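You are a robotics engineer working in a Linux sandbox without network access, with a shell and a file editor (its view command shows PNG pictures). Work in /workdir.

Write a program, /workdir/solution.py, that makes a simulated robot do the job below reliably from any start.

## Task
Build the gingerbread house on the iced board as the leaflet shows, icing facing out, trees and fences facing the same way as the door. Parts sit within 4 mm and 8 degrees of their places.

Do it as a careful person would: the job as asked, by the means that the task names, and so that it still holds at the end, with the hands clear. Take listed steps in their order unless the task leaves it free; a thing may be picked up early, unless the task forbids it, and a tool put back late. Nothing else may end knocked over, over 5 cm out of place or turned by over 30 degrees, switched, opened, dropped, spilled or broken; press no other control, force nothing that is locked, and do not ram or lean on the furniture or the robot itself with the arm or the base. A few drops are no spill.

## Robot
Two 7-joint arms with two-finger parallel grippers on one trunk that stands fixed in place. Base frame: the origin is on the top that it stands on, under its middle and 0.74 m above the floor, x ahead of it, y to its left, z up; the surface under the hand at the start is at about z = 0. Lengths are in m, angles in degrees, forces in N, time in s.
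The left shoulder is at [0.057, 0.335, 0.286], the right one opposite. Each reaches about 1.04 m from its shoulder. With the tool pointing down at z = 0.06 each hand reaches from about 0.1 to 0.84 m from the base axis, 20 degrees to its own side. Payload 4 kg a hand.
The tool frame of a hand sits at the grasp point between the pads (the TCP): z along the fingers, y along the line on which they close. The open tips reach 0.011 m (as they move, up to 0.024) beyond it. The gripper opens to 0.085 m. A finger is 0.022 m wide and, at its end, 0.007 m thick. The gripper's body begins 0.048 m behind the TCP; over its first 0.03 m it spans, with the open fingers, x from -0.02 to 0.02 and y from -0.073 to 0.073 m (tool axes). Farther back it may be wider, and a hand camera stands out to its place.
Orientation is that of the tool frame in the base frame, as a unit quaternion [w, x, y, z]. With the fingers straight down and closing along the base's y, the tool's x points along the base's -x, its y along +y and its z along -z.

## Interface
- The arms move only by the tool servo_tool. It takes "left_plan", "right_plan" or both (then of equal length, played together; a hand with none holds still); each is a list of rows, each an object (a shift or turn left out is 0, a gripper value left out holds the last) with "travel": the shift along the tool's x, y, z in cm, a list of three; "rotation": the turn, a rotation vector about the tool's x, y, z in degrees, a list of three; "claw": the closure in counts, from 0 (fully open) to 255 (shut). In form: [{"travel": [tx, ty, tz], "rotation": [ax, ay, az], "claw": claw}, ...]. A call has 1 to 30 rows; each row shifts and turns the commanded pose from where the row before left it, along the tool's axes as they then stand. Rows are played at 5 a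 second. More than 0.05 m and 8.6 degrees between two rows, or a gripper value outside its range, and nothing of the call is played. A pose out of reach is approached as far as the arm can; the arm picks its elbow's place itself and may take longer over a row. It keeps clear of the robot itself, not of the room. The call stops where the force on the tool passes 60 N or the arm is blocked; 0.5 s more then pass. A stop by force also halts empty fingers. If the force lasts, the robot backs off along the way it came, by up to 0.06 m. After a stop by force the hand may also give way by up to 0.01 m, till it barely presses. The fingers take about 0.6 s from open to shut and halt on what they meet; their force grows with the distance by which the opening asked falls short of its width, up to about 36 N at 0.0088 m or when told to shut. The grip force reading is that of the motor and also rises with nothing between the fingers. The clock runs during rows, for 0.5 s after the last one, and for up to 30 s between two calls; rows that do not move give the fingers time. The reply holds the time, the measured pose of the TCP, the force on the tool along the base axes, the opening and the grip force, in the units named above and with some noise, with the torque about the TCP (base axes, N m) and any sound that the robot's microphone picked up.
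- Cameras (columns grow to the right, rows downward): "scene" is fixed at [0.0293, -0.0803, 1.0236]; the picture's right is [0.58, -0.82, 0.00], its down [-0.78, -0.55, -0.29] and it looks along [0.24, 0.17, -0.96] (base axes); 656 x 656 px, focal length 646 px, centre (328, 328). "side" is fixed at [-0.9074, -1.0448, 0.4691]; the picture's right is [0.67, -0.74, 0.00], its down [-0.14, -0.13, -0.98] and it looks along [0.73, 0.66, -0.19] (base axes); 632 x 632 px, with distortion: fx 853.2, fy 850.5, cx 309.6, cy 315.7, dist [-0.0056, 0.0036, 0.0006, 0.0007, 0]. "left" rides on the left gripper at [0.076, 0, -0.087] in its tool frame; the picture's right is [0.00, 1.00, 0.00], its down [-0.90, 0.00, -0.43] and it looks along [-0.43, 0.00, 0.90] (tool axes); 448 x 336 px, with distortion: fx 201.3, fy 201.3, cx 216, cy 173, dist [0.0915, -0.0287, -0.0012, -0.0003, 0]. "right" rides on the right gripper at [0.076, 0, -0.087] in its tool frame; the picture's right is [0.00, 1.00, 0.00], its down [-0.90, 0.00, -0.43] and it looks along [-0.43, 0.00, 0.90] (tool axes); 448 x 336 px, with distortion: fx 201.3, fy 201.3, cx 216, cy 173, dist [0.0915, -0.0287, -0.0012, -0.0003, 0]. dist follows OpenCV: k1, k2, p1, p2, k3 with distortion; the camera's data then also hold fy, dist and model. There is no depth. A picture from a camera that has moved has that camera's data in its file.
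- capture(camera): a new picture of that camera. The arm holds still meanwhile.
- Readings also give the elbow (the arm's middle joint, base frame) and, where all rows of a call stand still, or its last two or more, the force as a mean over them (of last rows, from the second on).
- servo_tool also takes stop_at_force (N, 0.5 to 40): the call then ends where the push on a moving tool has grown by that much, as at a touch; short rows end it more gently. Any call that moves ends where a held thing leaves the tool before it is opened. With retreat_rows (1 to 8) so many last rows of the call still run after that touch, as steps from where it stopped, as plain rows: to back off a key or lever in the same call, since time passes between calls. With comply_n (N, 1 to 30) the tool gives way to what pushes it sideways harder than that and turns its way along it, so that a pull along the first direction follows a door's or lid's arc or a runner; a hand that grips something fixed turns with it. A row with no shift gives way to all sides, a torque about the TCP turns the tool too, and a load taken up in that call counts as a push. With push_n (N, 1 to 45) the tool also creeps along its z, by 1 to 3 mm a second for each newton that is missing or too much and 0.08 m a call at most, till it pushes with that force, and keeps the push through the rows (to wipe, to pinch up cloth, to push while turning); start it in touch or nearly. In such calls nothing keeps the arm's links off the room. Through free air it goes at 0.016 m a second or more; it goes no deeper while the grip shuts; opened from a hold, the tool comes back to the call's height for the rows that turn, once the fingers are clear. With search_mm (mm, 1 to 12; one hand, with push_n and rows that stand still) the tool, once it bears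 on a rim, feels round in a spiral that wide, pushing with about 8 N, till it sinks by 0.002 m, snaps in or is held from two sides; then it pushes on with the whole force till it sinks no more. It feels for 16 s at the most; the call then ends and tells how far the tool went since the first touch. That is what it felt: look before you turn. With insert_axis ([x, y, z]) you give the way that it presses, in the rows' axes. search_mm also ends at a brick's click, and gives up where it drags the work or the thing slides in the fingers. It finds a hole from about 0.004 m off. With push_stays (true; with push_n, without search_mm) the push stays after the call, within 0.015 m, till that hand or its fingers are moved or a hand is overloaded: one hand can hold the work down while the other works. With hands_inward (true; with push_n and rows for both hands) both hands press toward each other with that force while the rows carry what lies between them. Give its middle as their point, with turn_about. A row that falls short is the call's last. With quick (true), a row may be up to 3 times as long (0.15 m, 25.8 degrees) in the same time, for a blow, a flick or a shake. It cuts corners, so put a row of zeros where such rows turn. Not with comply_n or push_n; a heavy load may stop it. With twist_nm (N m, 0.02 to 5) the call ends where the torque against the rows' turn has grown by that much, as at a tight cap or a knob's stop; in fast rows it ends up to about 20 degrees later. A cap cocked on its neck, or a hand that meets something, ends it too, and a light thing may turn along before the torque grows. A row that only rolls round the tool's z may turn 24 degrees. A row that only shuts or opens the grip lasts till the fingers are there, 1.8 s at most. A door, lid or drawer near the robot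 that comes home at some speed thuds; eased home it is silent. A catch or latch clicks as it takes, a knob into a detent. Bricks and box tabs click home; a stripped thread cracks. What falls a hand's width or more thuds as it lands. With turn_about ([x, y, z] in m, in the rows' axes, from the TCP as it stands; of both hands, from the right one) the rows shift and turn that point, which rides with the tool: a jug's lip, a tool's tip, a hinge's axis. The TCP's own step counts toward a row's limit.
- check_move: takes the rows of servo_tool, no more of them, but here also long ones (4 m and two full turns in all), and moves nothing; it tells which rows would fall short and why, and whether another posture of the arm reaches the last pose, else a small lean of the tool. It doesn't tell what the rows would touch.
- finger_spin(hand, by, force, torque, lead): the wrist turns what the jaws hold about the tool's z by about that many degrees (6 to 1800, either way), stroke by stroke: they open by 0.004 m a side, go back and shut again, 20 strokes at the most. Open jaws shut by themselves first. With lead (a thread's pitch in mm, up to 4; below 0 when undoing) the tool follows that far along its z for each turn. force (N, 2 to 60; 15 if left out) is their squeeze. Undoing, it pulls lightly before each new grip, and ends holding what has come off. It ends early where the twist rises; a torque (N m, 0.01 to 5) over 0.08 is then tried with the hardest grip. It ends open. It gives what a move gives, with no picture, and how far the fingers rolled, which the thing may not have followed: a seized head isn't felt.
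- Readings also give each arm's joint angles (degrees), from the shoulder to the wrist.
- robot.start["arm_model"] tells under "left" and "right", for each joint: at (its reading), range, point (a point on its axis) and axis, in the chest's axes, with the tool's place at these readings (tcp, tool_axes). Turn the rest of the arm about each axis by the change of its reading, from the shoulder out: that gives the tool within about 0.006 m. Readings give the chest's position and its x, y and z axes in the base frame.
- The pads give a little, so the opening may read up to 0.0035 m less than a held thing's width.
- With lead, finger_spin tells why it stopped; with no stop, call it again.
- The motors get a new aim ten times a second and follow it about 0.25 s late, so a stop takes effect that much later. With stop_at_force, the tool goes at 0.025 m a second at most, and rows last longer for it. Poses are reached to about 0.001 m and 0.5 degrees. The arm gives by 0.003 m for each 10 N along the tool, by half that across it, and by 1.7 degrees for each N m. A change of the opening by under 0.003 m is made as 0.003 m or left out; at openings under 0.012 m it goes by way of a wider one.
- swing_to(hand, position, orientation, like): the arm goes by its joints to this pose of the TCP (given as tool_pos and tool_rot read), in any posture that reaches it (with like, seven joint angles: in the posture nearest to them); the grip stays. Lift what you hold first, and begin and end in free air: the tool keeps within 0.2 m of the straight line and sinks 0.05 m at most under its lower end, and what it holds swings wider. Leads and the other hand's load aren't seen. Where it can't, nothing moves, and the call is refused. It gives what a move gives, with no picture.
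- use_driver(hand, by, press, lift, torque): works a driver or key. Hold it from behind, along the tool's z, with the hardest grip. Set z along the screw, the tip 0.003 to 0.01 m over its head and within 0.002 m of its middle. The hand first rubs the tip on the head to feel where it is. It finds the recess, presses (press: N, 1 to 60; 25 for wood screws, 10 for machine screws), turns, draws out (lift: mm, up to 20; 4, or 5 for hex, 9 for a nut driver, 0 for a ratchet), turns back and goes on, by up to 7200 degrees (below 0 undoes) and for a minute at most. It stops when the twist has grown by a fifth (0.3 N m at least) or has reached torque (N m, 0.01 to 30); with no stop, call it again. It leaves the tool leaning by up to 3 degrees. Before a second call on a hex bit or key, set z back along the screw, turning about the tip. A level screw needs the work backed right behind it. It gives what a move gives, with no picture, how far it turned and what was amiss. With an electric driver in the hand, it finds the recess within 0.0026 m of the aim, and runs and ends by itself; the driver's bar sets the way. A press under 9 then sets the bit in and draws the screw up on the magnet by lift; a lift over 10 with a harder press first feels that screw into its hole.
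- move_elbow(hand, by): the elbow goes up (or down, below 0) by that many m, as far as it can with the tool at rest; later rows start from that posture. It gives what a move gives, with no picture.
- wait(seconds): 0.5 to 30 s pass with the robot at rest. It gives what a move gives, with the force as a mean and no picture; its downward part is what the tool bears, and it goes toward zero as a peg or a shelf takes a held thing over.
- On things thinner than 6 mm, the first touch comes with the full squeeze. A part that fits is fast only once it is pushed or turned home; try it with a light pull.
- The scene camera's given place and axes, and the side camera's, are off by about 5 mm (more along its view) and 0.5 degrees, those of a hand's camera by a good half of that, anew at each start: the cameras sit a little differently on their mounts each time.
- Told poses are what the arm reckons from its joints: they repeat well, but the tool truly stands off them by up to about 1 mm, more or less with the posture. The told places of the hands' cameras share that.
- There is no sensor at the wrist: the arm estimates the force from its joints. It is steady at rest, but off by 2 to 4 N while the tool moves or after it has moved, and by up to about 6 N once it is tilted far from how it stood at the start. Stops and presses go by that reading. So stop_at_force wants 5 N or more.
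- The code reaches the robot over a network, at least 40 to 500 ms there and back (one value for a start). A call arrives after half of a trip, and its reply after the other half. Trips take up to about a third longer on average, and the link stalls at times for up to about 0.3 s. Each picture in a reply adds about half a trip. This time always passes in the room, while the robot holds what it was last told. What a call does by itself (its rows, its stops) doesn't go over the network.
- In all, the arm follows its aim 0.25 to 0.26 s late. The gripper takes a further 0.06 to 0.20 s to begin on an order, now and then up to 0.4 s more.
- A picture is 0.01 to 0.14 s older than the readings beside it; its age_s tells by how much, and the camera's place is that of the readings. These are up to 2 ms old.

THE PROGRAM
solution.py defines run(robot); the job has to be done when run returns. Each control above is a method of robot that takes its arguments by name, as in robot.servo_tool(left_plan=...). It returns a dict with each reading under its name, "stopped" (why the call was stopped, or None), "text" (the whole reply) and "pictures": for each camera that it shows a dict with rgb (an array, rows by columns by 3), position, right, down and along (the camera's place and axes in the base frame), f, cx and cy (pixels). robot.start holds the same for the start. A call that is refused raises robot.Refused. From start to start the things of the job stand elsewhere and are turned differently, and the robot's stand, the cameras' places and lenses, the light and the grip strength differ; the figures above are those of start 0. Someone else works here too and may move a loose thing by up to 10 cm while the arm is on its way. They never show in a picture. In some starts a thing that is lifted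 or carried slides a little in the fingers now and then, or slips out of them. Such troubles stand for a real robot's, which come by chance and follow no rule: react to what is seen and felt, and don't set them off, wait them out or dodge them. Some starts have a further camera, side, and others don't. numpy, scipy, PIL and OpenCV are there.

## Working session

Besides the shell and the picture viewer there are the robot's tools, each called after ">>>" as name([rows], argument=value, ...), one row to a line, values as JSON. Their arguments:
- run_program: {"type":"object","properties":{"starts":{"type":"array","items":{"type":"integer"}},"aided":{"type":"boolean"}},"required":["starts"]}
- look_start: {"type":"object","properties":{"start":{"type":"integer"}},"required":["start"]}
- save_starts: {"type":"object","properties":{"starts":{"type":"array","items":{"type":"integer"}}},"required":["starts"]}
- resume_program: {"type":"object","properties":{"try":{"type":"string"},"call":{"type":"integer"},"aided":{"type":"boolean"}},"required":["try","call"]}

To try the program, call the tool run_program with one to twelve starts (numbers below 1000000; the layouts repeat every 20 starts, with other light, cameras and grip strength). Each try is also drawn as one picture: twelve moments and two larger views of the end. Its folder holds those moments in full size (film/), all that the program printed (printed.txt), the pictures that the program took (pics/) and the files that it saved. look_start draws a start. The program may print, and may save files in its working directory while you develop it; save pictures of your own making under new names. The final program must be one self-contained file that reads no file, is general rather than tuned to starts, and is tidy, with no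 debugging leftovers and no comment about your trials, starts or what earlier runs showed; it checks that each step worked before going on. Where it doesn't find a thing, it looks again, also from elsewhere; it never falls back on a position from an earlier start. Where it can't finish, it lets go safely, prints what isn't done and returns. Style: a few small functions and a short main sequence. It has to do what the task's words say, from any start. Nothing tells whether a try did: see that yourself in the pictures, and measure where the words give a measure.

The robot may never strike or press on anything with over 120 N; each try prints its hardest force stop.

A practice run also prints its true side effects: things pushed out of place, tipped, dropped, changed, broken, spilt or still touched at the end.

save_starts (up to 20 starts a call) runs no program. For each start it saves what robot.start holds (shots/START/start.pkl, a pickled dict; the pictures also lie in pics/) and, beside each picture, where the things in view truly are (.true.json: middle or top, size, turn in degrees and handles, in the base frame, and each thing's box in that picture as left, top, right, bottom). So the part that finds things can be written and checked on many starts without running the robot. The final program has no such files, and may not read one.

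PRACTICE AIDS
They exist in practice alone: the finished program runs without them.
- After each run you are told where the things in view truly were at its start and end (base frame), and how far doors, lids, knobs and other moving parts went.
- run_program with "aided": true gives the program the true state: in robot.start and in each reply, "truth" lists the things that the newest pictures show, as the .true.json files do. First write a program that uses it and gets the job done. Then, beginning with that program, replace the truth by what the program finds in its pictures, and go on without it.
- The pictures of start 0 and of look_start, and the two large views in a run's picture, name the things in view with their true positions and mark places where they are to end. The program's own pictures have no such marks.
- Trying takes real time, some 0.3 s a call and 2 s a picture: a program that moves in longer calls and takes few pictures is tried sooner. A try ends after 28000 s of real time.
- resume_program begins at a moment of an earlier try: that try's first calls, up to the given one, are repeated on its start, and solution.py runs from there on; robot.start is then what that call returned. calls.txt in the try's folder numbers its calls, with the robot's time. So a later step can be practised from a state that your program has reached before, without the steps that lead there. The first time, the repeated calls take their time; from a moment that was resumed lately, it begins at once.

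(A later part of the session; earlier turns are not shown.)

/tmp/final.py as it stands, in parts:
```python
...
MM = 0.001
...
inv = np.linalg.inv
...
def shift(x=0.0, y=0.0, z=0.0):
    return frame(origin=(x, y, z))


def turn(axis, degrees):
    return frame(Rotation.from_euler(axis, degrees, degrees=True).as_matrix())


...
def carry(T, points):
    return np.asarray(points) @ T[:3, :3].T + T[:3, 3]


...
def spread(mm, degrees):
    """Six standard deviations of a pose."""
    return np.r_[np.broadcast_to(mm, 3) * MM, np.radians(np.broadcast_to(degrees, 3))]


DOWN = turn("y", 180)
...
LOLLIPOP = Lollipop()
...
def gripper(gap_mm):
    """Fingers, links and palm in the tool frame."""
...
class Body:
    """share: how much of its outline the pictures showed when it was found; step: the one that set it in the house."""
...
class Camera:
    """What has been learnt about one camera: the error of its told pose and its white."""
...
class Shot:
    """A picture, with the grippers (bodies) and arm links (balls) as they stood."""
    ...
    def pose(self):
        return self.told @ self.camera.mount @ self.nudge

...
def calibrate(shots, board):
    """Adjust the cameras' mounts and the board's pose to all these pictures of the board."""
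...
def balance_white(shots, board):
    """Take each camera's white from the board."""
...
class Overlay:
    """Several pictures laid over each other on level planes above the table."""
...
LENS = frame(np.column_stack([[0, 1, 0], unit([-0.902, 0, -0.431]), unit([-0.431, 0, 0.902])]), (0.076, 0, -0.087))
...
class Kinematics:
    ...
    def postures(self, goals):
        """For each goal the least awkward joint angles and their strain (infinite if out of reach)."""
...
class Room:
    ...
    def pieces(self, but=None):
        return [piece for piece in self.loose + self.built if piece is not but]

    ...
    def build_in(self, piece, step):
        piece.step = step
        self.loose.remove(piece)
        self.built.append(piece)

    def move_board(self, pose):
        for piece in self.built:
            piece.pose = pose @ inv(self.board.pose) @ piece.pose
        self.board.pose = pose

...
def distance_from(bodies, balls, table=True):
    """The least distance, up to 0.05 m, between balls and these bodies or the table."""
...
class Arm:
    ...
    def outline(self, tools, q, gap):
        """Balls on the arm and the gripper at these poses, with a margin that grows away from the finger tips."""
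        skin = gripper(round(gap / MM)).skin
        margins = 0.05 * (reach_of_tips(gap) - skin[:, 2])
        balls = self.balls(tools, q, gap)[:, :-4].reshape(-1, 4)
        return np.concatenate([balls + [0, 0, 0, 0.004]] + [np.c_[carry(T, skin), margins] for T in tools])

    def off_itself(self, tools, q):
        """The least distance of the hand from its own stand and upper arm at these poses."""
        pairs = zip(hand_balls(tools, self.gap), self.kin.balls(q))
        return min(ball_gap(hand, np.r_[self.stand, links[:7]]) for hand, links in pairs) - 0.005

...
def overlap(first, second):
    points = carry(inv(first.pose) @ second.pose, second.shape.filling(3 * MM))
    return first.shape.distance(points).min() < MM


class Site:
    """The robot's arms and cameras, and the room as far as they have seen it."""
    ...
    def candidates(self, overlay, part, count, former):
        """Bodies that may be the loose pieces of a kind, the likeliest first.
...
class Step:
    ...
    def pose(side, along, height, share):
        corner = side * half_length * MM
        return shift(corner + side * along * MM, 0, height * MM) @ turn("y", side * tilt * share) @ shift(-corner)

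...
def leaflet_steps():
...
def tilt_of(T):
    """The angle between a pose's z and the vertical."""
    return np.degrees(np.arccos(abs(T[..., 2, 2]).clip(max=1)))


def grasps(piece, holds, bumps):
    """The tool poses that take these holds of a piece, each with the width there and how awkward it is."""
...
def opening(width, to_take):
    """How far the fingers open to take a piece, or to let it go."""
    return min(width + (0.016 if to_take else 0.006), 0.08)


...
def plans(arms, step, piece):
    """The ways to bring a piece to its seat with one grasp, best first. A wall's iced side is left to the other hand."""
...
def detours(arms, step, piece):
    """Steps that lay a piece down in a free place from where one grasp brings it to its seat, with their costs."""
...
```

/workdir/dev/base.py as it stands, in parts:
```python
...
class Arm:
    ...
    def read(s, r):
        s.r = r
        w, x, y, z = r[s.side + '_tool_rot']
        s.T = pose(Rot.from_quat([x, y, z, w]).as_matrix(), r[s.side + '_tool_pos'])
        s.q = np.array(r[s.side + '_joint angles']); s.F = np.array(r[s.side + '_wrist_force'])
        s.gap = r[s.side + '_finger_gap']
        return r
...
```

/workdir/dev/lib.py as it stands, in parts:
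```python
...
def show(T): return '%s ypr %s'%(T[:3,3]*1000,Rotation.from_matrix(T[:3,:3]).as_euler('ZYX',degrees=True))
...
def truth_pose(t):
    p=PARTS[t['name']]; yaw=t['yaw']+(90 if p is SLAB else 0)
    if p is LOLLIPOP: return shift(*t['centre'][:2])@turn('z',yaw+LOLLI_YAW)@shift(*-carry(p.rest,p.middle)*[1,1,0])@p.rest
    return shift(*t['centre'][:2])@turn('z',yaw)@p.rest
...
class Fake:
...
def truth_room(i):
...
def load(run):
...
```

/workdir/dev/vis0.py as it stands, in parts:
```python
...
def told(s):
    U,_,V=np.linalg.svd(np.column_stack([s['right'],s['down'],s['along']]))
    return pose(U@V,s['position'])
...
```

View /workdir/v/a.png

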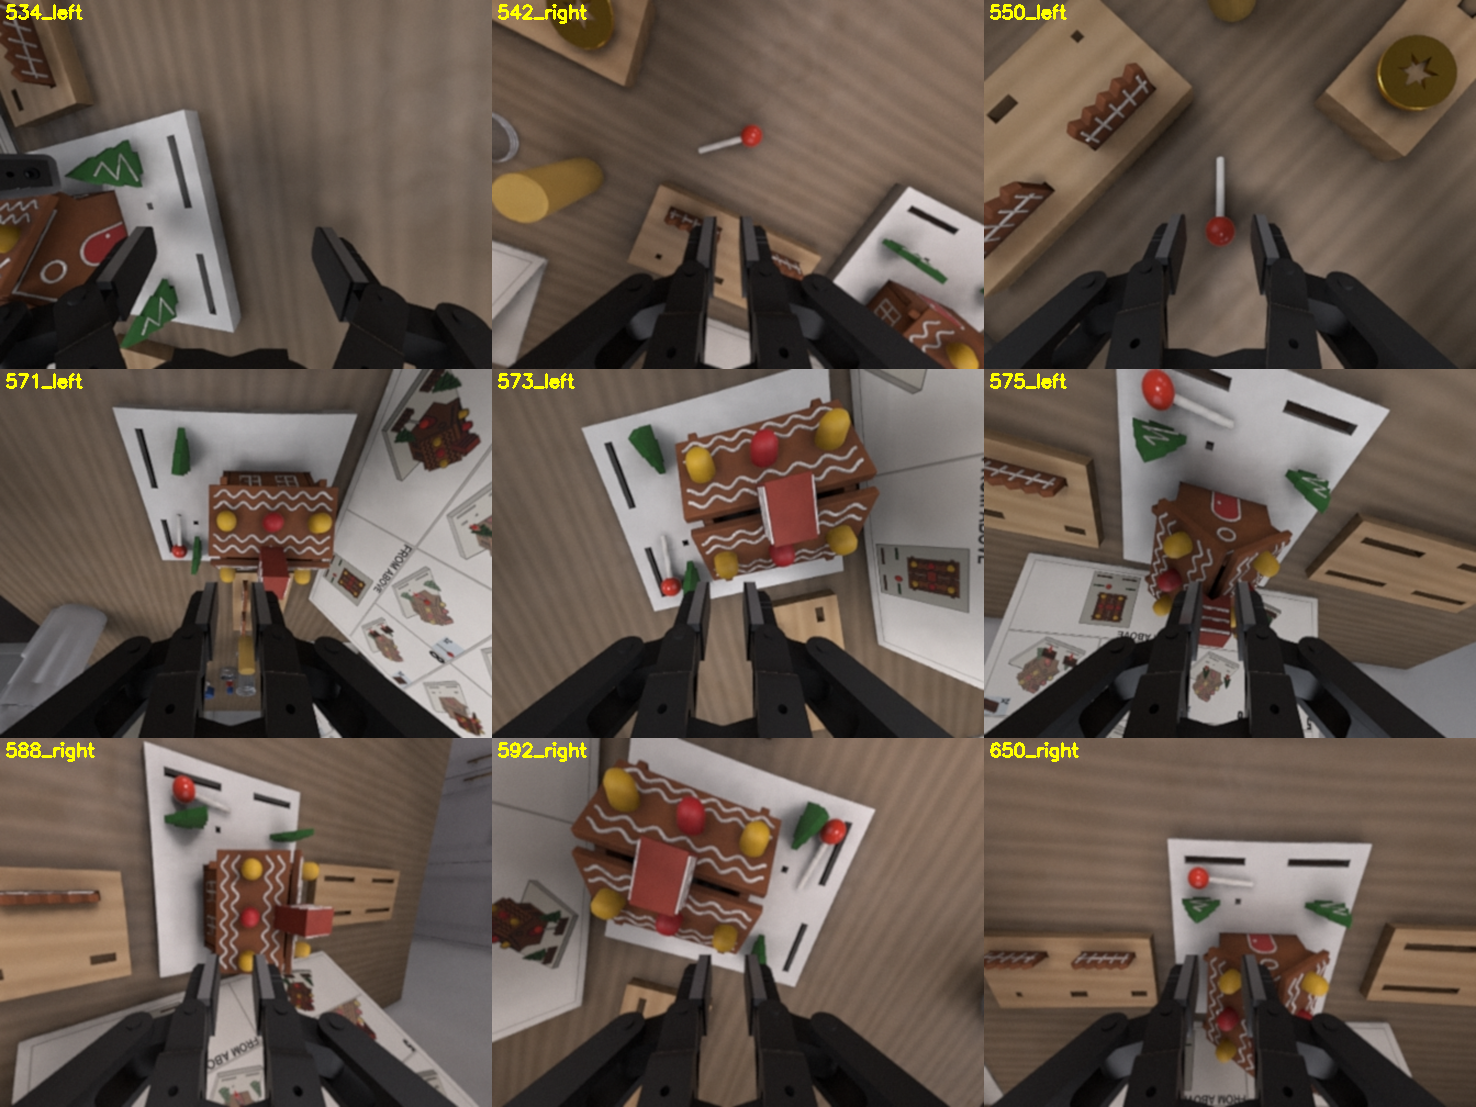

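```bash
cd /workdir; sed -n 478,520p runs/052_start116/calls.txt | awk '{printf "%s:%s:%s ", $1,$2,substr($4,1,5)}'; echo; cat runs/052_start116/pics/550_left.json; echo; cat runs/052_start116/pics/542_right.json; ls runs | tail -30 | tr '\n' ' '; grep -l "held thing left" runs/*/say.txt runs/*/printed.txt
```

```text
478:910.1:captu 479:911.4:servo 480:911.5:captu 481:911.7:captu 482:913.0:servo 483:914.2:servo 484:914.4:captu 485:914.6:captu 486:916.9:servo 487:920.5:swing 488:924.2:swing 489:926.0:servo 490:930.1:swing 491:931.3:servo 492:931.5:captu 493:943.4:servo 494:946.1:swing 495:947.3:servo 496:950.7:swing 497:953.5:swing 498:956.5:swing 499:958.5:servo 500:958.7:captu 501:961.1:servo 502:962.8:servo 503:964.4:servo 504:966.8:servo 505:971.2:swing 506:972.3:servo 507:974.1:servo 508:975.7:swing 509:976.8:wait 510:977.9:wait 511:979.1:wait 512:980.2:wait 513:981.2:servo 514:982.9:servo 515:985.8:swing 516:988.5:swing 517:991.0:swing 518:994.2:swing 519:996.8:swing 520:996.9:captu 
{"position": [0.3129, -0.3205, 0.1777], "right": [-0.7429, -0.6694, 0.0068], "down": [-0.6684, 0.7412, -0.0625], "along": [0.0368, -0.0509, -0.998], "f": 201.3, "cx": 216.0, "cy": 173.0, "fy": 201.3, "dist": [0.0915, -0.0287, -0.0012, -0.0003, 0], "model": "radial", "age_s": 0.02}
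{"position": [0.2966, -0.334, 0.2464], "right": [-0.4255, 0.9049, -0.0017], "down": [0.8625, 0.4062, 0.3019], "along": [0.274, 0.1271, -0.9533], "f": 201.3, "cx": 216.0, "cy": 173.0, "fy": 201.3, "dist": [0.0915, -0.0287, -0.0012, -0.0003, 0], "model": "radial", "age_s": 0.044}042_start83 042_start85 042_start87 042_start90 042_start92 042_start94 042_start99 043_start90 044_start90 045_start90 046_start90 047_start90 048_start56 049_start56 050_start56 051_start100 051_start102 051_start104 051_start106 051_start108 051_start110 052_start109 052_start111 052_start113 052_start115 052_start116 052_start117 052_start118 052_start119 054_start115 runs/020_start3/say.txt
runs/022_start12/say.txt
runs/023_start12/say.txt
runs/029_start34/say.txt
runs/034_start52/say.txt
runs/034_start68/say.txt
runs/041_start59/say.txt
runs/007_start0/printed.txt
runs/013_start5/printed.txt
runs/014_start5/printed.txt
runs/020_start3/printed.txt
runs/022_start12/printed.txt
runs/023_start12/printed.txt
runs/029_start34/printed.txt
runs/034_start52/printed.txt
runs/034_start68/printed.txt
runs/041_start59/printed.txt
runs/052_start116/printed.txt
```

```bash
cd /workdir; for f in runs/020_start3 runs/022_start12 runs/023_start12 runs/029_start34 runs/034_start52 runs/034_start68 runs/041_start59; do echo == $f; grep -n -B5 -m1 "held thing left" $f/say.txt | cut -c1-190; done; grep -h "slipped out" runs/*/printed.txt | cut -c1-100 | sort | uniq -c; echo; grep -A14 "STEP lollipop" runs/04[01]_*/say.txt runs/03[3-9]_*/say.txt | grep -E "\[(shut|lifted|entry)\]" | sed -E 's/\[ *-?[0-9. -]+\] ypr \[[^]]*\]//' | cut -c1-130 | head -70
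```

```text
== runs/020_start3
489- 936 #670 p218   board [ 0.2 -0.4 -0. ] ypr [-0.  0. -0.] [('92/108', '[ 0.1  0.1 -0.5] ypr [-0.1 -0.  -0.2]'), ('115/115', '[-0.4  0.1  0.4] ypr [ 0.1 -0.1 -0.1]')]
490- 936 #670 p218   regard lollipop [ 0.2 -0.4 -0.5] ypr [-0.1 -0.8 -0.3] 62/69 err [-2.5  0.9 -0.8] tilt 8
491- 936 #670 p218     at [ 1.2 -1.2 11. ] ypr [-0.1 -1.1 -0.1] F [-1.0, 0.2, 3.1] grip 8.4
492- 936 #670 p218   MISSED
493- 937 #671 p218 TROUBLE the lollipop does not go into its place
494: 955 #678 p218   !! right stopped in row 7 (right hand): the held thing left the tool; the commanded pose is now the measured one []
== runs/022_start12
287- 884 #457 p118   refit lollipop [ 0.1 -0.3 -0.1] ypr [ 0.  -0.   0.8] 39/66 err [ 1.8 -0.4  0.6] tilt 82
288- 884 #457 p118   plan right cost 4.0 tilt 30 [ -6.2 -33.4  16. ] ypr [163.8 -60.  104.1] [ 44.  44. -28. 113.  -6.  45. 131.] [ -4.  48. -26. 100.  -2.  56. 134.]
289- 923 #462 p119   refit lollipop [-0.3 -0.3 -0.2] ypr [ 0.   0.  -0.3] 66/66 err [ 1.6 -0.6  0.9] tilt 82
290- 925 #463 p119     [around] [-0.4  0.7 -0.1] ypr [0.1 0.  0.3] F=[0.5, 1.7, 1.1] gap=80.5 grip=0.0
291- 926 #464 p119     [shut] [-0.3  0.5 -0. ] ypr [0.1 0.  0.3] F=[0.6, 1.3, 1.6] gap=67.5 grip=4.6
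292: 928 #465 p119   !! right stopped in row 5 (right hand): the held thing left the tool; the commanded pose is now the measured one []
== runs/023_start12
2- 887 #458 p1   refit lollipop [ 0.1 -0.5  0. ] ypr [ 0.  -0.   0.6] 42/66 err [ 1.8 -0.3  0.6] tilt 82
3- 887 #458 p1   plan right cost 6.8 tilt 31 [ -9.  -33.4  14.4] ypr [164.3 -59.  103.6] [ 44.  45. -28. 113.  -6.  46. 132.] [ -4.  48. -26. 100.  -3.  56. 134.]
4- 925 #463 p2   refit lollipop [ 0.2 -0.1  0.1] ypr [-0.   0.  -0.2] 65/66 err [ 1.4 -0.3  0.5] tilt 82
5- 927 #464 p2     [around] [-0.   0.2  0.7] ypr [ 0.3  0.2 -0.1] F=[1.7, 2.1, 0.2] gap=80.5 grip=0.1
6- 928 #465 p2     [shut] [-0.1  0.   0.3] ypr [0.  0.1 0.2] F=[1.2, 2.3, 0.1] gap=67.5 grip=4.7
7: 930 #466 p2   !! right stopped in row 5 (right hand): the held thing left the tool; the commanded pose is now the measured one []
== runs/029_start34
292- 973 #519 p133   plan left cost 0.8 tilt 1 [56.4  0.  21.1] ypr [180. -82. 180.] [ 88.  40.   0.  98.  -0.  43. -82.] [ 79.  39.   0. 100.  -0.  41.  42.]
293-1024 #528 p134   refit lollipop [0.1 0.9 0.1] ypr [-0.   0.  -0.2] 65/66 err [-0.  -0.5  0.8] tilt 82
294-1026 #529 p134     [around] [ 0.4 -0.6  0.2] ypr [ 0.1 -0.1  0.1] F=[-0.2, -1.1, -0.1] gap=37.7 grip=0.0
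295-1028 #530 p134     [shut] [ 0.2 -0.4  0.1] ypr [ 0.1 -0.1  0.1] F=[-1.0, -1.3, -0.1] gap=21.6 grip=28.4
296-1029 #531 p134     [lifted] [-0.1  0.2 -0.3] ypr [0.1 0.  0.1] F=[-1.4, -0.1, -0.5] gap=21.6 grip=28.6
297:1031 #532 p134   !! left stopped in row 5 (left hand): the held thing left the tool; the commanded pose is now the measured one []
== runs/034_start52
318-1176 #591 p150   plan right cost 8.6 tilt 31 [ -8.5 -33.4  13.5] ypr [164.3 -59.  103.6] [ 44.  45. -28. 113.  -7.  46. 132.] [-10.  47. -25. 102.  -1.  57. 139.]
319-1213 #596 p151   refit lollipop [ 0.3 -0.4 -0.1] ypr [ 0.  -0.  -0.4] 53/66 err [ 0.5 -0.6  1.4] tilt 82
320-1216 #597 p151     [around] [1.1 0.5 0.2] ypr [0.2 0.2 0.2] F=[-2.4, 1.1, 1.6] gap=80.4 grip=0.0
321-1217 #598 p151     [shut] [1.  0.5 0. ] ypr [0.1 0.2 0.1] F=[-2.2, 1.0, 1.7] gap=67.5 grip=5.6
322-1219 #599 p151     [lifted] [0.5 0.6 0.1] ypr [0.2 0.2 0.2] F=[-3.8, -0.1, 0.7] gap=67.5 grip=5.1
323:1224 #601 p151   !! right stopped (right hand): the held thing left the tool; the commanded pose is now the measured one []
== runs/034_start68
308- 944 #506 p120   plan left cost 5.0 tilt 22 [48.3  0.  43.8] ypr [-180.  -60. -180.] [ 82.  46.   6.  91.   6.  23. -24.] [ 97.  48.   6. 114.  88.  55.  21.]
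309- 963 #514 p121   refit lollipop [ 0.1  0.2 -0.7] ypr [-0. -0.  0.] 66/66 err [-0.2 -0.   1.6] tilt 82
310- 966 #515 p121     [around] [-0.2 -0.3  0.2] ypr [-0.1 -0.3  0. ] F=[0.1, 0.5, 0.9] gap=37.9 grip=0.1
311- 968 #516 p121     [shut] [-0.2 -0.1 -0.3] ypr [-0.1 -0.2  0.1] F=[0.3, 0.3, 0.1] gap=21.6 grip=21.5
312- 969 #517 p121     [lifted] [ 0.   0.1 -0.2] ypr [-0.1 -0.1 -0. ] F=[-0.1, -0.4, -0.3] gap=21.6 grip=21.4
313: 972 #518 p121   !! left stopped in row 7 (left hand): the held thing left the tool; the commanded pose is now the measured one []
== runs/041_start59
101- 343 #165 p46     at [-0.3  0.3 84.8] ypr [24.8 -0.3 -0. ] F [-0.9, 0.3, -0.4] grip 2.8
102- 348 #168 p48   board [ 2.3  0.3 -0. ] ypr [-0.6 -0.  -0. ] [('138/141', '[-0.  -0.  -0.1] ypr [-0.  -0.1 -0.1]'), ('81/81', '[-0.6 -0.2 -0.3] ypr [-0.1 -0.  -0. ]')]
103- 348 #168 p48   regard wall [-2.9  0.5 -0.7] ypr [ 0.   1.5 -0. ] 109/114 err [-0.4 -1.   0.6] tilt 3
104- 348 #168 p48     at [-1.7 -4.5 18.1] ypr [ 0.9  1.5 -0.1] F [-1.8, 2.2, 1.1] grip 4.8
105- 351 #172 p48     [poised] [ 0.1 -0.5  0.3] ypr [-0.1  0.2  0.4] F=[-1.4, 3.1, 0.7] gap=8.0 grip=4.7
106: 353 #173 p48   !! right stopped in row 4 (right hand): the held thing left the tool; the commanded pose is now the measured one []
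      1  908 #499 p134 TROUBLE the lollipop has slipped out
      1 door gable: the gable has slipped out
      1 lollipop: the lollipop has slipped out
      1 the lollipop has slipped out

runs/041_start52/say.txt-1092 #542 p136     [shut]  F=[-3.1, -0.9, 0.2] gap=67.5 grip=6.1
runs/041_start52/say.txt-1094 #543 p136     [lifted]  F=[-2.9, -0.3, -0.2] gap=67.5 grip=5.9
runs/041_start52/say.txt-1164 #568 p138     [shut]  F=[-3.0, -1.3, -0.2] gap=21.9 grip=30.0
runs/041_start52/say.txt-1166 #569 p138     [lifted]  F=[-1.5, 1.8, -1.1] gap=21.9 grip=29.5
runs/041_start56/say.txt- 929 #514 p119     [shut]  F=[-0.6, -1.9, 2.4] gap=21.6 grip=41.5
runs/041_start56/say.txt- 931 #515 p119     [lifted]  F=[-0.4, -1.4, -0.2] gap=21.6 grip=41.5
runs/041_start56/say.txt- 942 #518 p119     [entry]  F=[-1.1, 2.4, 1.1] gap=21.6 grip=41.6
runs/041_start57/say.txt-1067 #519 p119     [shut]  F=[0.2, 1.8, 0.1] gap=21.7 grip=33.2
runs/041_start57/say.txt-1069 #520 p119     [lifted]  F=[-0.8, 0.5, 0.9] gap=21.7 grip=32.9
runs/041_start57/say.txt-1134 #542 p121     [shut]  F=[0.5, 0.1, 0.6] gap=21.7 grip=32.7
runs/041_start58/say.txt- 974 #489 p119     [shut]  F=[-1.0, -1.1, 2.9] gap=21.6 grip=28.2
runs/041_start58/say.txt- 976 #490 p119     [lifted]  F=[-0.6, -2.3, 0.1] gap=21.6 grip=28.7
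runs/041_start58/say.txt- 991 #493 p119     [entry]  F=[0.2, -1.5, -1.4] gap=21.6 grip=28.7
runs/041_start59/say.txt- 948 #490 p123     [shut]  F=[-1.4, -2.9, 5.6] gap=22.1 grip=34.0
runs/041_start59/say.txt- 949 #491 p123     [lifted]  F=[-1.9, -1.0, 0.9] gap=22.1 grip=33.9
runs/041_start59/say.txt- 964 #494 p123     [entry]  F=[-5.1, -1.4, -0.8] gap=22.1 grip=33.8
runs/041_start60/say.txt- 987 #505 p119     [shut]  F=[0.2, -1.5, 1.9] gap=22.1 grip=30.1
runs/041_start60/say.txt- 989 #506 p119     [lifted]  F=[1.1, 0.0, -1.4] gap=22.1 grip=31.1
runs/041_start60/say.txt-1004 #509 p119     [entry]  F=[-1.2, 1.6, -0.4] gap=22.1 grip=30.5
runs/041_start62/say.txt-1097 #519 p119     [shut]  F=[1.1, 1.1, 0.0] gap=6.0 grip=28.5
runs/041_start62/say.txt-1099 #520 p119     [lifted]  F=[0.4, 0.9, -0.2] gap=6.0 grip=28.9
runs/041_start62/say.txt-1182 #542 p121     [shut]  F=[0.6, -2.3, 0.2] gap=21.5 grip=23.9
runs/041_start62/say.txt-1184 #543 p121     [lifted]  F=[1.5, -2.6, -3.0] gap=21.5 grip=24.6
runs/041_start66/say.txt-1018 #528 p119     [shut]  F=[-2.3, -0.4, 0.5] gap=21.6 grip=21.7
runs/041_start66/say.txt-1020 #529 p119     [lifted]  F=[-1.2, 0.4, 0.6] gap=21.6 grip=21.1
runs/041_start66/say.txt-1031 #532 p119     [entry]  F=[-3.0, 1.2, 0.6] gap=21.6 grip=21.4
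runs/033_start41/say.txt-1097 #504 p121     [shut]  F=[1.9, 1.8, 1.3] gap=21.6 grip=24.8
runs/033_start41/say.txt-1099 #505 p121     [lifted]  F=[4.2, 0.5, -2.5] gap=21.6 grip=24.3
runs/033_start41/say.txt-1172 #526 p123     [shut]  F=[-1.8, 1.1, 2.5] gap=21.6 grip=25.0
runs/033_start41/say.txt-1174 #527 p123     [lifted]  F=[-2.5, 1.0, -0.8] gap=21.6 grip=24.4
runs/033_start41/say.txt-1193 #530 p123     [entry]  F=[-4.0, 0.1, -0.8] gap=21.6 grip=23.9
runs/033_start44/say.txt-1138 #502 p123     [shut]  F=[0.0, 1.7, -0.4] gap=21.6 grip=24.5
runs/033_start44/say.txt-1140 #503 p123     [lifted]  F=[0.1, 3.0, -3.3] gap=21.6 grip=24.4
runs/033_start44/say.txt-1182 #520 p125     [shut]  F=[-0.5, 2.3, -0.6] gap=21.6 grip=24.2
runs/033_start44/say.txt-1184 #521 p125     [lifted]  F=[-0.9, 1.6, -3.5] gap=21.6 grip=23.9
runs/033_start44/say.txt-1197 #524 p125     [entry]  F=[-1.5, -0.3, -2.3] gap=21.6 grip=24.1
runs/033_start46/say.txt-1168 #579 p151     [shut]  F=[-0.8, -0.2, 0.1] gap=21.6 grip=29.3
runs/033_start46/say.txt-1169 #580 p151     [lifted]  F=[-0.2, -0.9, -1.1] gap=21.6 grip=28.9
runs/033_start46/say.txt-1181 #583 p151     [entry]  F=[-0.8, 1.0, 2.0] gap=21.6 grip=28.4
runs/033_start48/say.txt- 888 #468 p119     [shut]  F=[0.6, 1.3, 1.7] gap=6.0 grip=18.4
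runs/033_start48/say.txt- 890 #469 p119     [lifted]  F=[-0.4, 2.3, -1.0] gap=6.0 grip=18.2
runs/033_start48/say.txt- 940 #493 p121     [shut]  F=[-0.3, 0.1, 1.6] gap=21.6 grip=16.0
runs/033_start48/say.txt- 941 #494 p121     [lifted]  F=[-0.8, 0.2, -1.0] gap=21.6 grip=15.8
runs/033_start48/say.txt- 952 #497 p121     [entry]  F=[0.7, 1.1, 2.5] gap=21.6 grip=16.0
runs/033_start49/say.txt- 997 #468 p119     [shut]  F=[0.7, -1.1, -0.3] gap=22.0 grip=28.7
runs/033_start49/say.txt- 999 #469 p119     [lifted]  F=[-0.7, -1.1, -1.2] gap=22.0 grip=29.2
runs/033_start49/say.txt-1014 #474 p119     [entry]  F=[1.8, -2.4, -1.4] gap=22.0 grip=29.0
runs/033_start50/say.txt-1035 #480 p119     [shut]  F=[2.4, -0.3, 0.2] gap=22.1 grip=25.2
runs/033_start50/say.txt-1037 #481 p119     [lifted]  F=[1.8, 1.1, -1.2] gap=22.1 grip=25.4
runs/033_start50/say.txt-1050 #484 p119     [entry]  F=[-0.5, -1.2, 1.9] gap=22.1 grip=25.5
runs/033_start51/say.txt- 905 #460 p119     [shut]  F=[-0.2, -0.3, 0.1] gap=21.8 grip=26.1
runs/033_start51/say.txt- 906 #461 p119     [lifted]  F=[1.1, 0.9, -1.0] gap=21.8 grip=26.1
runs/033_start51/say.txt- 919 #464 p119     [entry]  F=[1.0, 1.2, -0.5] gap=21.8 grip=26.1
runs/034_start53/say.txt- 942 #506 p119     [shut]  F=[-0.5, -0.8, -0.8] gap=21.5 grip=26.9
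runs/034_start53/say.txt- 943 #507 p119     [lifted]  F=[0.3, -0.2, 0.5] gap=21.5 grip=26.6
runs/034_start53/say.txt-1011 #528 p121     [shut]  F=[1.3, -0.9, -0.2] gap=21.8 grip=26.0
runs/034_start53/say.txt-1012 #529 p121     [lifted]  F=[0.6, -0.1, -1.7] gap=21.8 grip=26.0
runs/034_start53/say.txt-1025 #532 p121     [entry]  F=[-0.1, -1.2, 0.5] gap=21.8 grip=26.8
runs/034_start54/say.txt- 973 #523 p119     [shut]  F=[0.8, 0.9, -0.2] gap=21.8 grip=42.1
runs/034_start54/say.txt- 974 #524 p119     [lifted]  F=[0.0, -1.1, 0.6] gap=21.8 grip=36.5
runs/034_start54/say.txt-1024 #545 p121     [shut]  F=[-0.5, 2.9, -0.3] gap=21.8 grip=42.7
runs/034_start54/say.txt-1025 #546 p121     [lifted]  F=[0.3, 2.0, -0.2] gap=21.8 grip=42.3
runs/034_start54/say.txt-1037 #549 p121     [entry]  F=[-1.5, 0.8, 0.1] gap=21.8 grip=42.3
runs/034_start55/say.txt-1280 #571 p136     [shut]  F=[-1.5, -2.9, -1.7] gap=22.1 grip=24.5
runs/034_start66/say.txt-1005 #525 p119     [shut]  F=[-1.1, -0.4, 0.9] gap=22.0 grip=21.3
runs/034_start66/say.txt-1006 #526 p119     [lifted]  F=[-1.2, -2.5, -0.1] gap=22.0 grip=20.7
runs/034_start66/say.txt-1018 #529 p119     [entry]  F=[-1.2, -2.0, 0.0] gap=22.0 grip=21.6
runs/034_start68/say.txt- 913 #491 p119     [shut]  F=[-2.3, -1.0, 0.7] gap=21.6 grip=21.4
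runs/034_start68/say.txt- 915 #492 p119     [lifted]  F=[-0.9, -1.2, -0.1] gap=21.6 grip=21.7
runs/034_start68/say.txt- 968 #516 p121     [shut]  F=[0.3, 0.3, 0.1] gap=21.6 grip=21.5
```

```bash
cd /workdir/dev; cat > tl.py <<'E'
exec(open('lib.py').read())
def built_room(i,n=9):
    room,arms=truth_room(i); steps=leaflet_steps()
    for s in steps[:n]:
        p=[p for p in room.loose if p.shape is s.part][0]; p.pose=room.board.pose@s.seat; room.build_in(p,s)
    for a in arms:
        side=np.sign(a.kin.points[0,1]); g=shift(.2,.6*side,.26)@DOWN
        G=np.array([g@turn('z',k) for k in range(0,360,45)]); q,c=a.kin.postures(G); a.tool=a.aim=G[c.argmin()]; a.q=q[c.argmin()]
    return room,arms,steps,[p for p in room.loose if p.shape is LOLLIPOP][0]
def lay(room,x,y,a,z=0):
    rest=LOLLIPOP.rest
    return room.board.pose@shift(x*MM,y*MM,z*MM)@turn('z',a)@rest
if __name__=='__main__':
    room,arms,steps,lol=built_room(16)
    lol.pose=shift(z=.018)@truth_pose(dict(name='red lollipop',centre=[.313,-.088,.026],yaw=170))
    B=inv(room.board.pose); print('ball',carry(B@lol.pose,LOLLIPOP.ball)*1000,'tip',(B@lol.pose)[:3,3]*1000)
    t=time.time(); print(next(plans(arms,steps[9],lol),None) is not None,time.time()-t)
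    for G,w,c in grasps(lol,LOLLIPOP.holds+LOLLIPOP.makeshifts,[]):
        out=[]
        for arm in arms:
            q,s=arm.kin.postures(G[None])
            if not np.isfinite(s[0]): out.append('unreach'); continue
            balls=arm.outline([G],q,opening(w,True))
            out.append('%.1f/%.1f/%.1f'%(1000*distance_from(room.pieces(lol),balls,False),1000*distance_from([room.board],balls),1000*min(distance_from(room.fixed,balls),arm.off_itself([G],q))))
        print('%.0f'%(w*1000),'tilt %.0f'%tilt_of(G),(B@G)[:3,2].round(2),out)
    t=time.time(); print([c for c,_ in islice(detours(arms,steps[9],lol),3)],time.time()-t)
E
python tl.py
```

```text
ball [ 22.7  -72.64  11.  ] tip [ 78.45 -81.47   3.07]
False 26.330928564071655
22 tilt 59 [-0.85  0.13 -0.52] ['unreach', 'unreach']
22 tilt 52 [-0.78  0.12 -0.62] ['-5.6/2.6/5.9', 'unreach']
22 tilt 44 [-0.69  0.11 -0.72] ['-5.4/2.8/20.8', 'unreach']
22 tilt 37 [-0.59  0.09 -0.8 ] ['-4.3/2.9/20.9', 'unreach']
22 tilt 29 [-0.48  0.08 -0.87] ['-3.7/3.0/21.0', '-3.7/3.0/21.0']
22 tilt 22 [-0.37  0.06 -0.93] ['-4.7/3.1/21.1', '-4.7/3.1/21.1']
22 tilt 10 [-0.17  0.03 -0.98] ['-6.0/3.1/21.1', '-6.0/3.1/21.1']
22 tilt 0 [-0.  0. -1.] ['-7.3/3.0/21.0', '-7.3/3.0/21.0']
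22 tilt 10 [ 0.17 -0.03 -0.98] ['-6.5/3.1/21.1', '-6.5/3.1/21.1']
22 tilt 22 [ 0.37 -0.06 -0.93] ['-6.5/3.1/21.1', '-6.5/3.1/21.1']
22 tilt 29 [ 0.48 -0.08 -0.87] ['-7.1/3.0/21.0', '-7.1/3.0/21.0']
22 tilt 37 [ 0.59 -0.09 -0.8 ] ['-7.3/2.9/20.9', '-7.3/2.9/20.9']
22 tilt 44 [ 0.69 -0.11 -0.72] ['-6.4/2.8/20.8', '-6.4/2.8/20.8']
22 tilt 52 [ 0.78 -0.12 -0.62] ['-7.0/2.6/20.6', '-7.0/2.6/20.6']
22 tilt 59 [ 0.85 -0.13 -0.52] ['-13.9/2.5/20.5', '-13.9/2.5/20.5']
22 tilt 59 [-0.85  0.13 -0.52] ['unreach', 'unreach']
22 tilt 52 [-0.78  0.12 -0.62] ['-5.6/2.6/20.6', 'unreach']
22 tilt 44 [-0.69  0.11 -0.72] ['-5.4/2.8/20.8', 'unreach']
22 tilt 37 [-0.59  0.09 -0.8 ] ['-4.3/2.9/20.9', 'unreach']
22 tilt 29 [-0.48  0.08 -0.87] ['-3.7/3.0/21.0', '-3.7/3.0/21.0']
22 tilt 22 [-0.37  0.06 -0.93] ['-4.7/3.1/21.1', '-4.7/3.1/21.1']
22 tilt 10 [-0.17  0.03 -0.98] ['-6.0/3.1/21.1', '-6.0/3.1/21.1']
22 tilt 0 [-0.  0. -1.] ['-7.3/3.0/21.0', '-7.3/3.0/21.0']
22 tilt 10 [ 0.17 -0.03 -0.98] ['-6.5/3.1/21.1', '-6.5/3.1/21.1']
22 tilt 22 [ 0.37 -0.06 -0.93] ['-6.5/3.1/21.1', '-6.5/3.1/21.1']
22 tilt 29 [ 0.48 -0.08 -0.87] ['-7.1/3.0/21.0', '-7.1/3.0/21.0']
22 tilt 37 [ 0.59 -0.09 -0.8 ] ['-7.3/2.9/20.9', '-7.3/2.9/20.9']
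22 tilt 44 [ 0.69 -0.11 -0.72] ['-6.4/2.8/20.8', '-6.4/2.8/20.8']
22 tilt 52 [ 0.78 -0.12 -0.62] ['-7.0/-3.8/5.9', '-7.0/-3.8/5.9']
22 tilt 59 [ 0.85 -0.13 -0.52] ['-13.9/-13.5/-11.9', '-13.9/-13.5/-11.9']
6 tilt 20 [-0.34  0.05 -0.94] ['-4.9/2.0/20.0', '-4.9/2.0/20.0']
6 tilt 10 [-0.17  0.03 -0.98] ['-5.5/2.0/20.0', '-5.5/2.0/20.0']
6 tilt 0 [-0.  0. -1.] ['-5.6/1.9/19.9', '-5.6/1.9/19.9']
6 tilt 10 [ 0.17 -0.03 -0.98] ['-3.3/2.0/20.0', '-3.3/2.0/20.0']
6 tilt 20 [ 0.34 -0.05 -0.94] ['-5.6/2.0/20.0', '-5.6/2.0/20.0']
6 tilt 20 [-0.34  0.05 -0.94] ['-4.9/2.0/20.0', '-4.9/2.0/20.0']
6 tilt 10 [-0.17  0.03 -0.98] ['-5.5/2.0/20.0', '-5.5/2.0/20.0']
6 tilt 0 [-0.  0. -1.] ['-5.6/1.9/19.9', '-5.6/1.9/19.9']
6 tilt 10 [ 0.17 -0.03 -0.98] ['-3.3/2.0/20.0', '-3.3/2.0/20.0']
6 tilt 20 [ 0.34 -0.05 -0.94] ['-5.6/2.0/20.0', '-5.6/2.0/20.0']
68 tilt 30 [-0.08 -0.49 -0.87] ['-18.2/5.3/23.3', '-18.2/5.3/23.3']
68 tilt 30 [-0.08 -0.49 -0.87] ['-11.1/5.3/23.3', '-11.1/5.3/23.3']
68 tilt 20 [-0.05 -0.34 -0.94] ['-14.5/5.6/23.6', '-14.5/5.6/23.6']
68 tilt 20 [-0.05 -0.34 -0.94] ['-5.4/5.6/23.6', '-5.4/5.6/23.6']
68 tilt 10 [-0.03 -0.17 -0.98] ['-5.9/5.7/23.7', '-5.9/5.7/23.7']
68 tilt 10 [-0.03 -0.17 -0.98] ['-5.6/5.7/23.7', '-5.6/5.7/23.7']
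68 tilt 0 [-0. -0. -1.] ['3.8/5.6/23.6', '3.8/5.6/23.6']
68 tilt 0 [-0. -0. -1.] ['6.6/5.6/23.6', '6.6/5.6/23.6']
68 tilt 10 [ 0.03  0.17 -0.98] ['13.8/5.7/23.7', '13.8/5.7/23.7']
68 tilt 10 [ 0.03  0.17 -0.98] ['15.1/5.7/23.7', '15.1/5.7/23.7']
68 tilt 20 [ 0.05  0.34 -0.94] ['14.5/5.6/23.6', '14.5/5.6/23.6']
68 tilt 20 [ 0.05  0.34 -0.94] ['14.5/5.6/23.6', '14.5/5.6/23.6']
68 tilt 30 [ 0.08  0.49 -0.87] ['14.2/5.3/23.3', '14.2/5.3/15.3']
68 tilt 30 [ 0.08  0.49 -0.87] ['14.2/5.3/23.3', '14.2/5.3/23.3']
[np.float64(8.762543667466936), np.float64(8.171250080471012), np.float64(8.518383820518787)] 29.014803409576416
```

```bash
cd /workdir/dev; sed -i 's/yaw=170/yaw=350/' tl.py; python tl.py | awk 'NR<=2 || NR>32 || NR%3==0'; cat > t116.py <<'E'
exec(open('tl.py').read().split("if __name__")[0])
import json,os
from PIL import Image
room,arms,steps,lol=built_room(16)
def shots(ns,cam={k:Camera(spread(3,.4)) for k in ('left','right','scene')}):
    out=[]
    for n in ns:
        f=glob.glob(f'/workdir/runs/052_start116/pics/{n}_*.png')[0]; tag=f[:-4].split('_')[-1]; d=json.load(open(f[:-3]+'json')); d['rgb']=np.array(Image.open(f))[...,:3]
        s=Shot(d,cam[tag],[],np.zeros((0,4)))
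        if tag!='scene': s.hands=[Body(gripper(16),s.told@inv(LENS))]
        out.append(s)
    return out
sets=[[571,573,575,577,579,582,584,588,592,594,596,598,600,602,604],[614,618,620,622,624,626,629,633,635,637,639,641,643,645,647],[661,665,668,670,672,674,676,680,683,688,690,692,694,696,698]]
S=[shots(s) for s in sets]
b=calibrate(S[0]+S[1],room.board.pose); balance_white(S[0]+S[1]+S[2],b); room.move_board(b); print(show(b))
site=Site(Fake(16)); site.room=room; site.surveyed=True
room.loose.remove(lol)
B=inv(b)
for s in S:
    ov=Overlay(s,room.fixed[:2]+room.pieces())
    for p in site.candidates(ov,LOLLIPOP,1,[]): print('%.2f'%p.share,carry(B@p.pose,LOLLIPOP.ball)*1000,(B@p.pose)[:3,3]*1000,[overlap(p,o) for o in room.pieces()].count(True))
E
python t116.py
```

```text
ball [ 67.97 -79.81  11.  ] tip [ 12.22 -70.98   3.07]
False 9.516573667526245
22 tilt 59 [ 0.85 -0.13 -0.52] ['-32.0/-29.9/-11.9', '-32.0/-29.9/-11.9']
22 tilt 37 [ 0.59 -0.09 -0.8 ] ['-30.5/2.9/20.9', '-30.5/2.9/20.9']
22 tilt 10 [ 0.17 -0.03 -0.98] ['-1.2/3.1/21.1', '-1.2/3.1/21.1']
22 tilt 22 [-0.37  0.06 -0.93] ['-4.0/3.1/21.1', 'unreach']
22 tilt 44 [-0.69  0.11 -0.72] ['-3.2/2.8/20.8', 'unreach']
22 tilt 59 [ 0.85 -0.13 -0.52] ['-26.7/2.5/20.5', '-26.7/2.5/20.5']
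22 tilt 37 [ 0.59 -0.09 -0.8 ] ['-7.4/2.9/20.9', '-7.4/2.9/20.9']
22 tilt 10 [ 0.17 -0.03 -0.98] ['-1.2/3.1/21.1', '-1.2/3.1/21.1']
22 tilt 22 [-0.37  0.06 -0.93] ['-4.0/3.1/21.1', 'unreach']
22 tilt 44 [-0.69  0.11 -0.72] ['-3.2/2.8/20.8', 'unreach']
6 tilt 20 [ 0.34 -0.05 -0.94] ['-6.5/2.0/20.0', '-6.5/2.0/20.0']
6 tilt 10 [ 0.17 -0.03 -0.98] ['-4.2/2.0/20.0', '-4.2/2.0/20.0']
6 tilt 0 [ 0. -0. -1.] ['-2.8/1.9/19.9', '-2.8/1.9/19.9']
6 tilt 10 [-0.17  0.03 -0.98] ['-5.4/2.0/20.0', '-5.4/2.0/20.0']
6 tilt 20 [-0.34  0.05 -0.94] ['-5.6/2.0/20.0', '-5.6/2.0/20.0']
6 tilt 20 [ 0.34 -0.05 -0.94] ['-6.5/2.0/20.0', '-6.5/2.0/20.0']
6 tilt 10 [ 0.17 -0.03 -0.98] ['-4.2/2.0/20.0', '-4.2/2.0/20.0']
6 tilt 0 [ 0. -0. -1.] ['-2.8/1.9/19.9', '-2.8/1.9/19.9']
6 tilt 10 [-0.17  0.03 -0.98] ['-5.4/2.0/20.0', '-5.4/2.0/20.0']
6 tilt 20 [-0.34  0.05 -0.94] ['-5.6/2.0/20.0', '-5.6/2.0/20.0']
68 tilt 30 [ 0.08  0.49 -0.87] ['14.1/5.3/23.3', '14.1/5.3/23.3']
68 tilt 30 [ 0.08  0.49 -0.87] ['14.1/5.3/23.3', '14.1/5.3/15.3']
68 tilt 20 [ 0.05  0.34 -0.94] ['14.4/5.6/23.6', '14.4/5.6/23.6']
68 tilt 20 [ 0.05  0.34 -0.94] ['14.4/5.6/23.6', '14.4/5.6/23.6']
68 tilt 10 [ 0.03  0.17 -0.98] ['15.1/5.7/23.7', '15.1/5.7/23.7']
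68 tilt 10 [ 0.03  0.17 -0.98] ['13.8/5.7/23.7', '13.8/5.7/23.7']
68 tilt 0 [ 0.  0. -1.] ['6.6/5.6/23.6', '6.6/5.6/23.6']
68 tilt 0 [ 0.  0. -1.] ['3.7/5.6/23.6', '3.7/5.6/23.6']
68 tilt 10 [-0.03 -0.17 -0.98] ['-5.7/5.7/23.7', '-5.7/5.7/23.7']
68 tilt 10 [-0.03 -0.17 -0.98] ['-6.0/5.7/23.7', '-6.0/5.7/23.7']
68 tilt 20 [-0.05 -0.34 -0.94] ['-5.5/5.6/23.6', '-5.5/5.6/23.6']
68 tilt 20 [-0.05 -0.34 -0.94] ['-14.7/5.6/23.6', '-14.7/5.6/23.6']
68 tilt 30 [-0.08 -0.49 -0.87] ['-11.2/5.3/23.3', '-11.2/5.3/23.3']
68 tilt 30 [-0.08 -0.49 -0.87] ['-18.3/5.3/23.3', '-18.3/5.3/23.3']
[np.float64(8.621933123195872), np.float64(8.84058139696526), np.float64(9.41460756862253)] 27.321223735809326
[391.09 -43.99  18.47] ypr [-91.24   0.13   0.1 ]
0.66 [ 67.61 -77.73  10.8 ] [ 13.69 -69.    -5.48] 0
0.66 [ 67.54 -78.27  11.1 ] [ 14.12 -69.65  -6.81] 0
0.68 [ 67.73 -77.94  10.38] [ 13.85 -68.16  -5.45] 0
```

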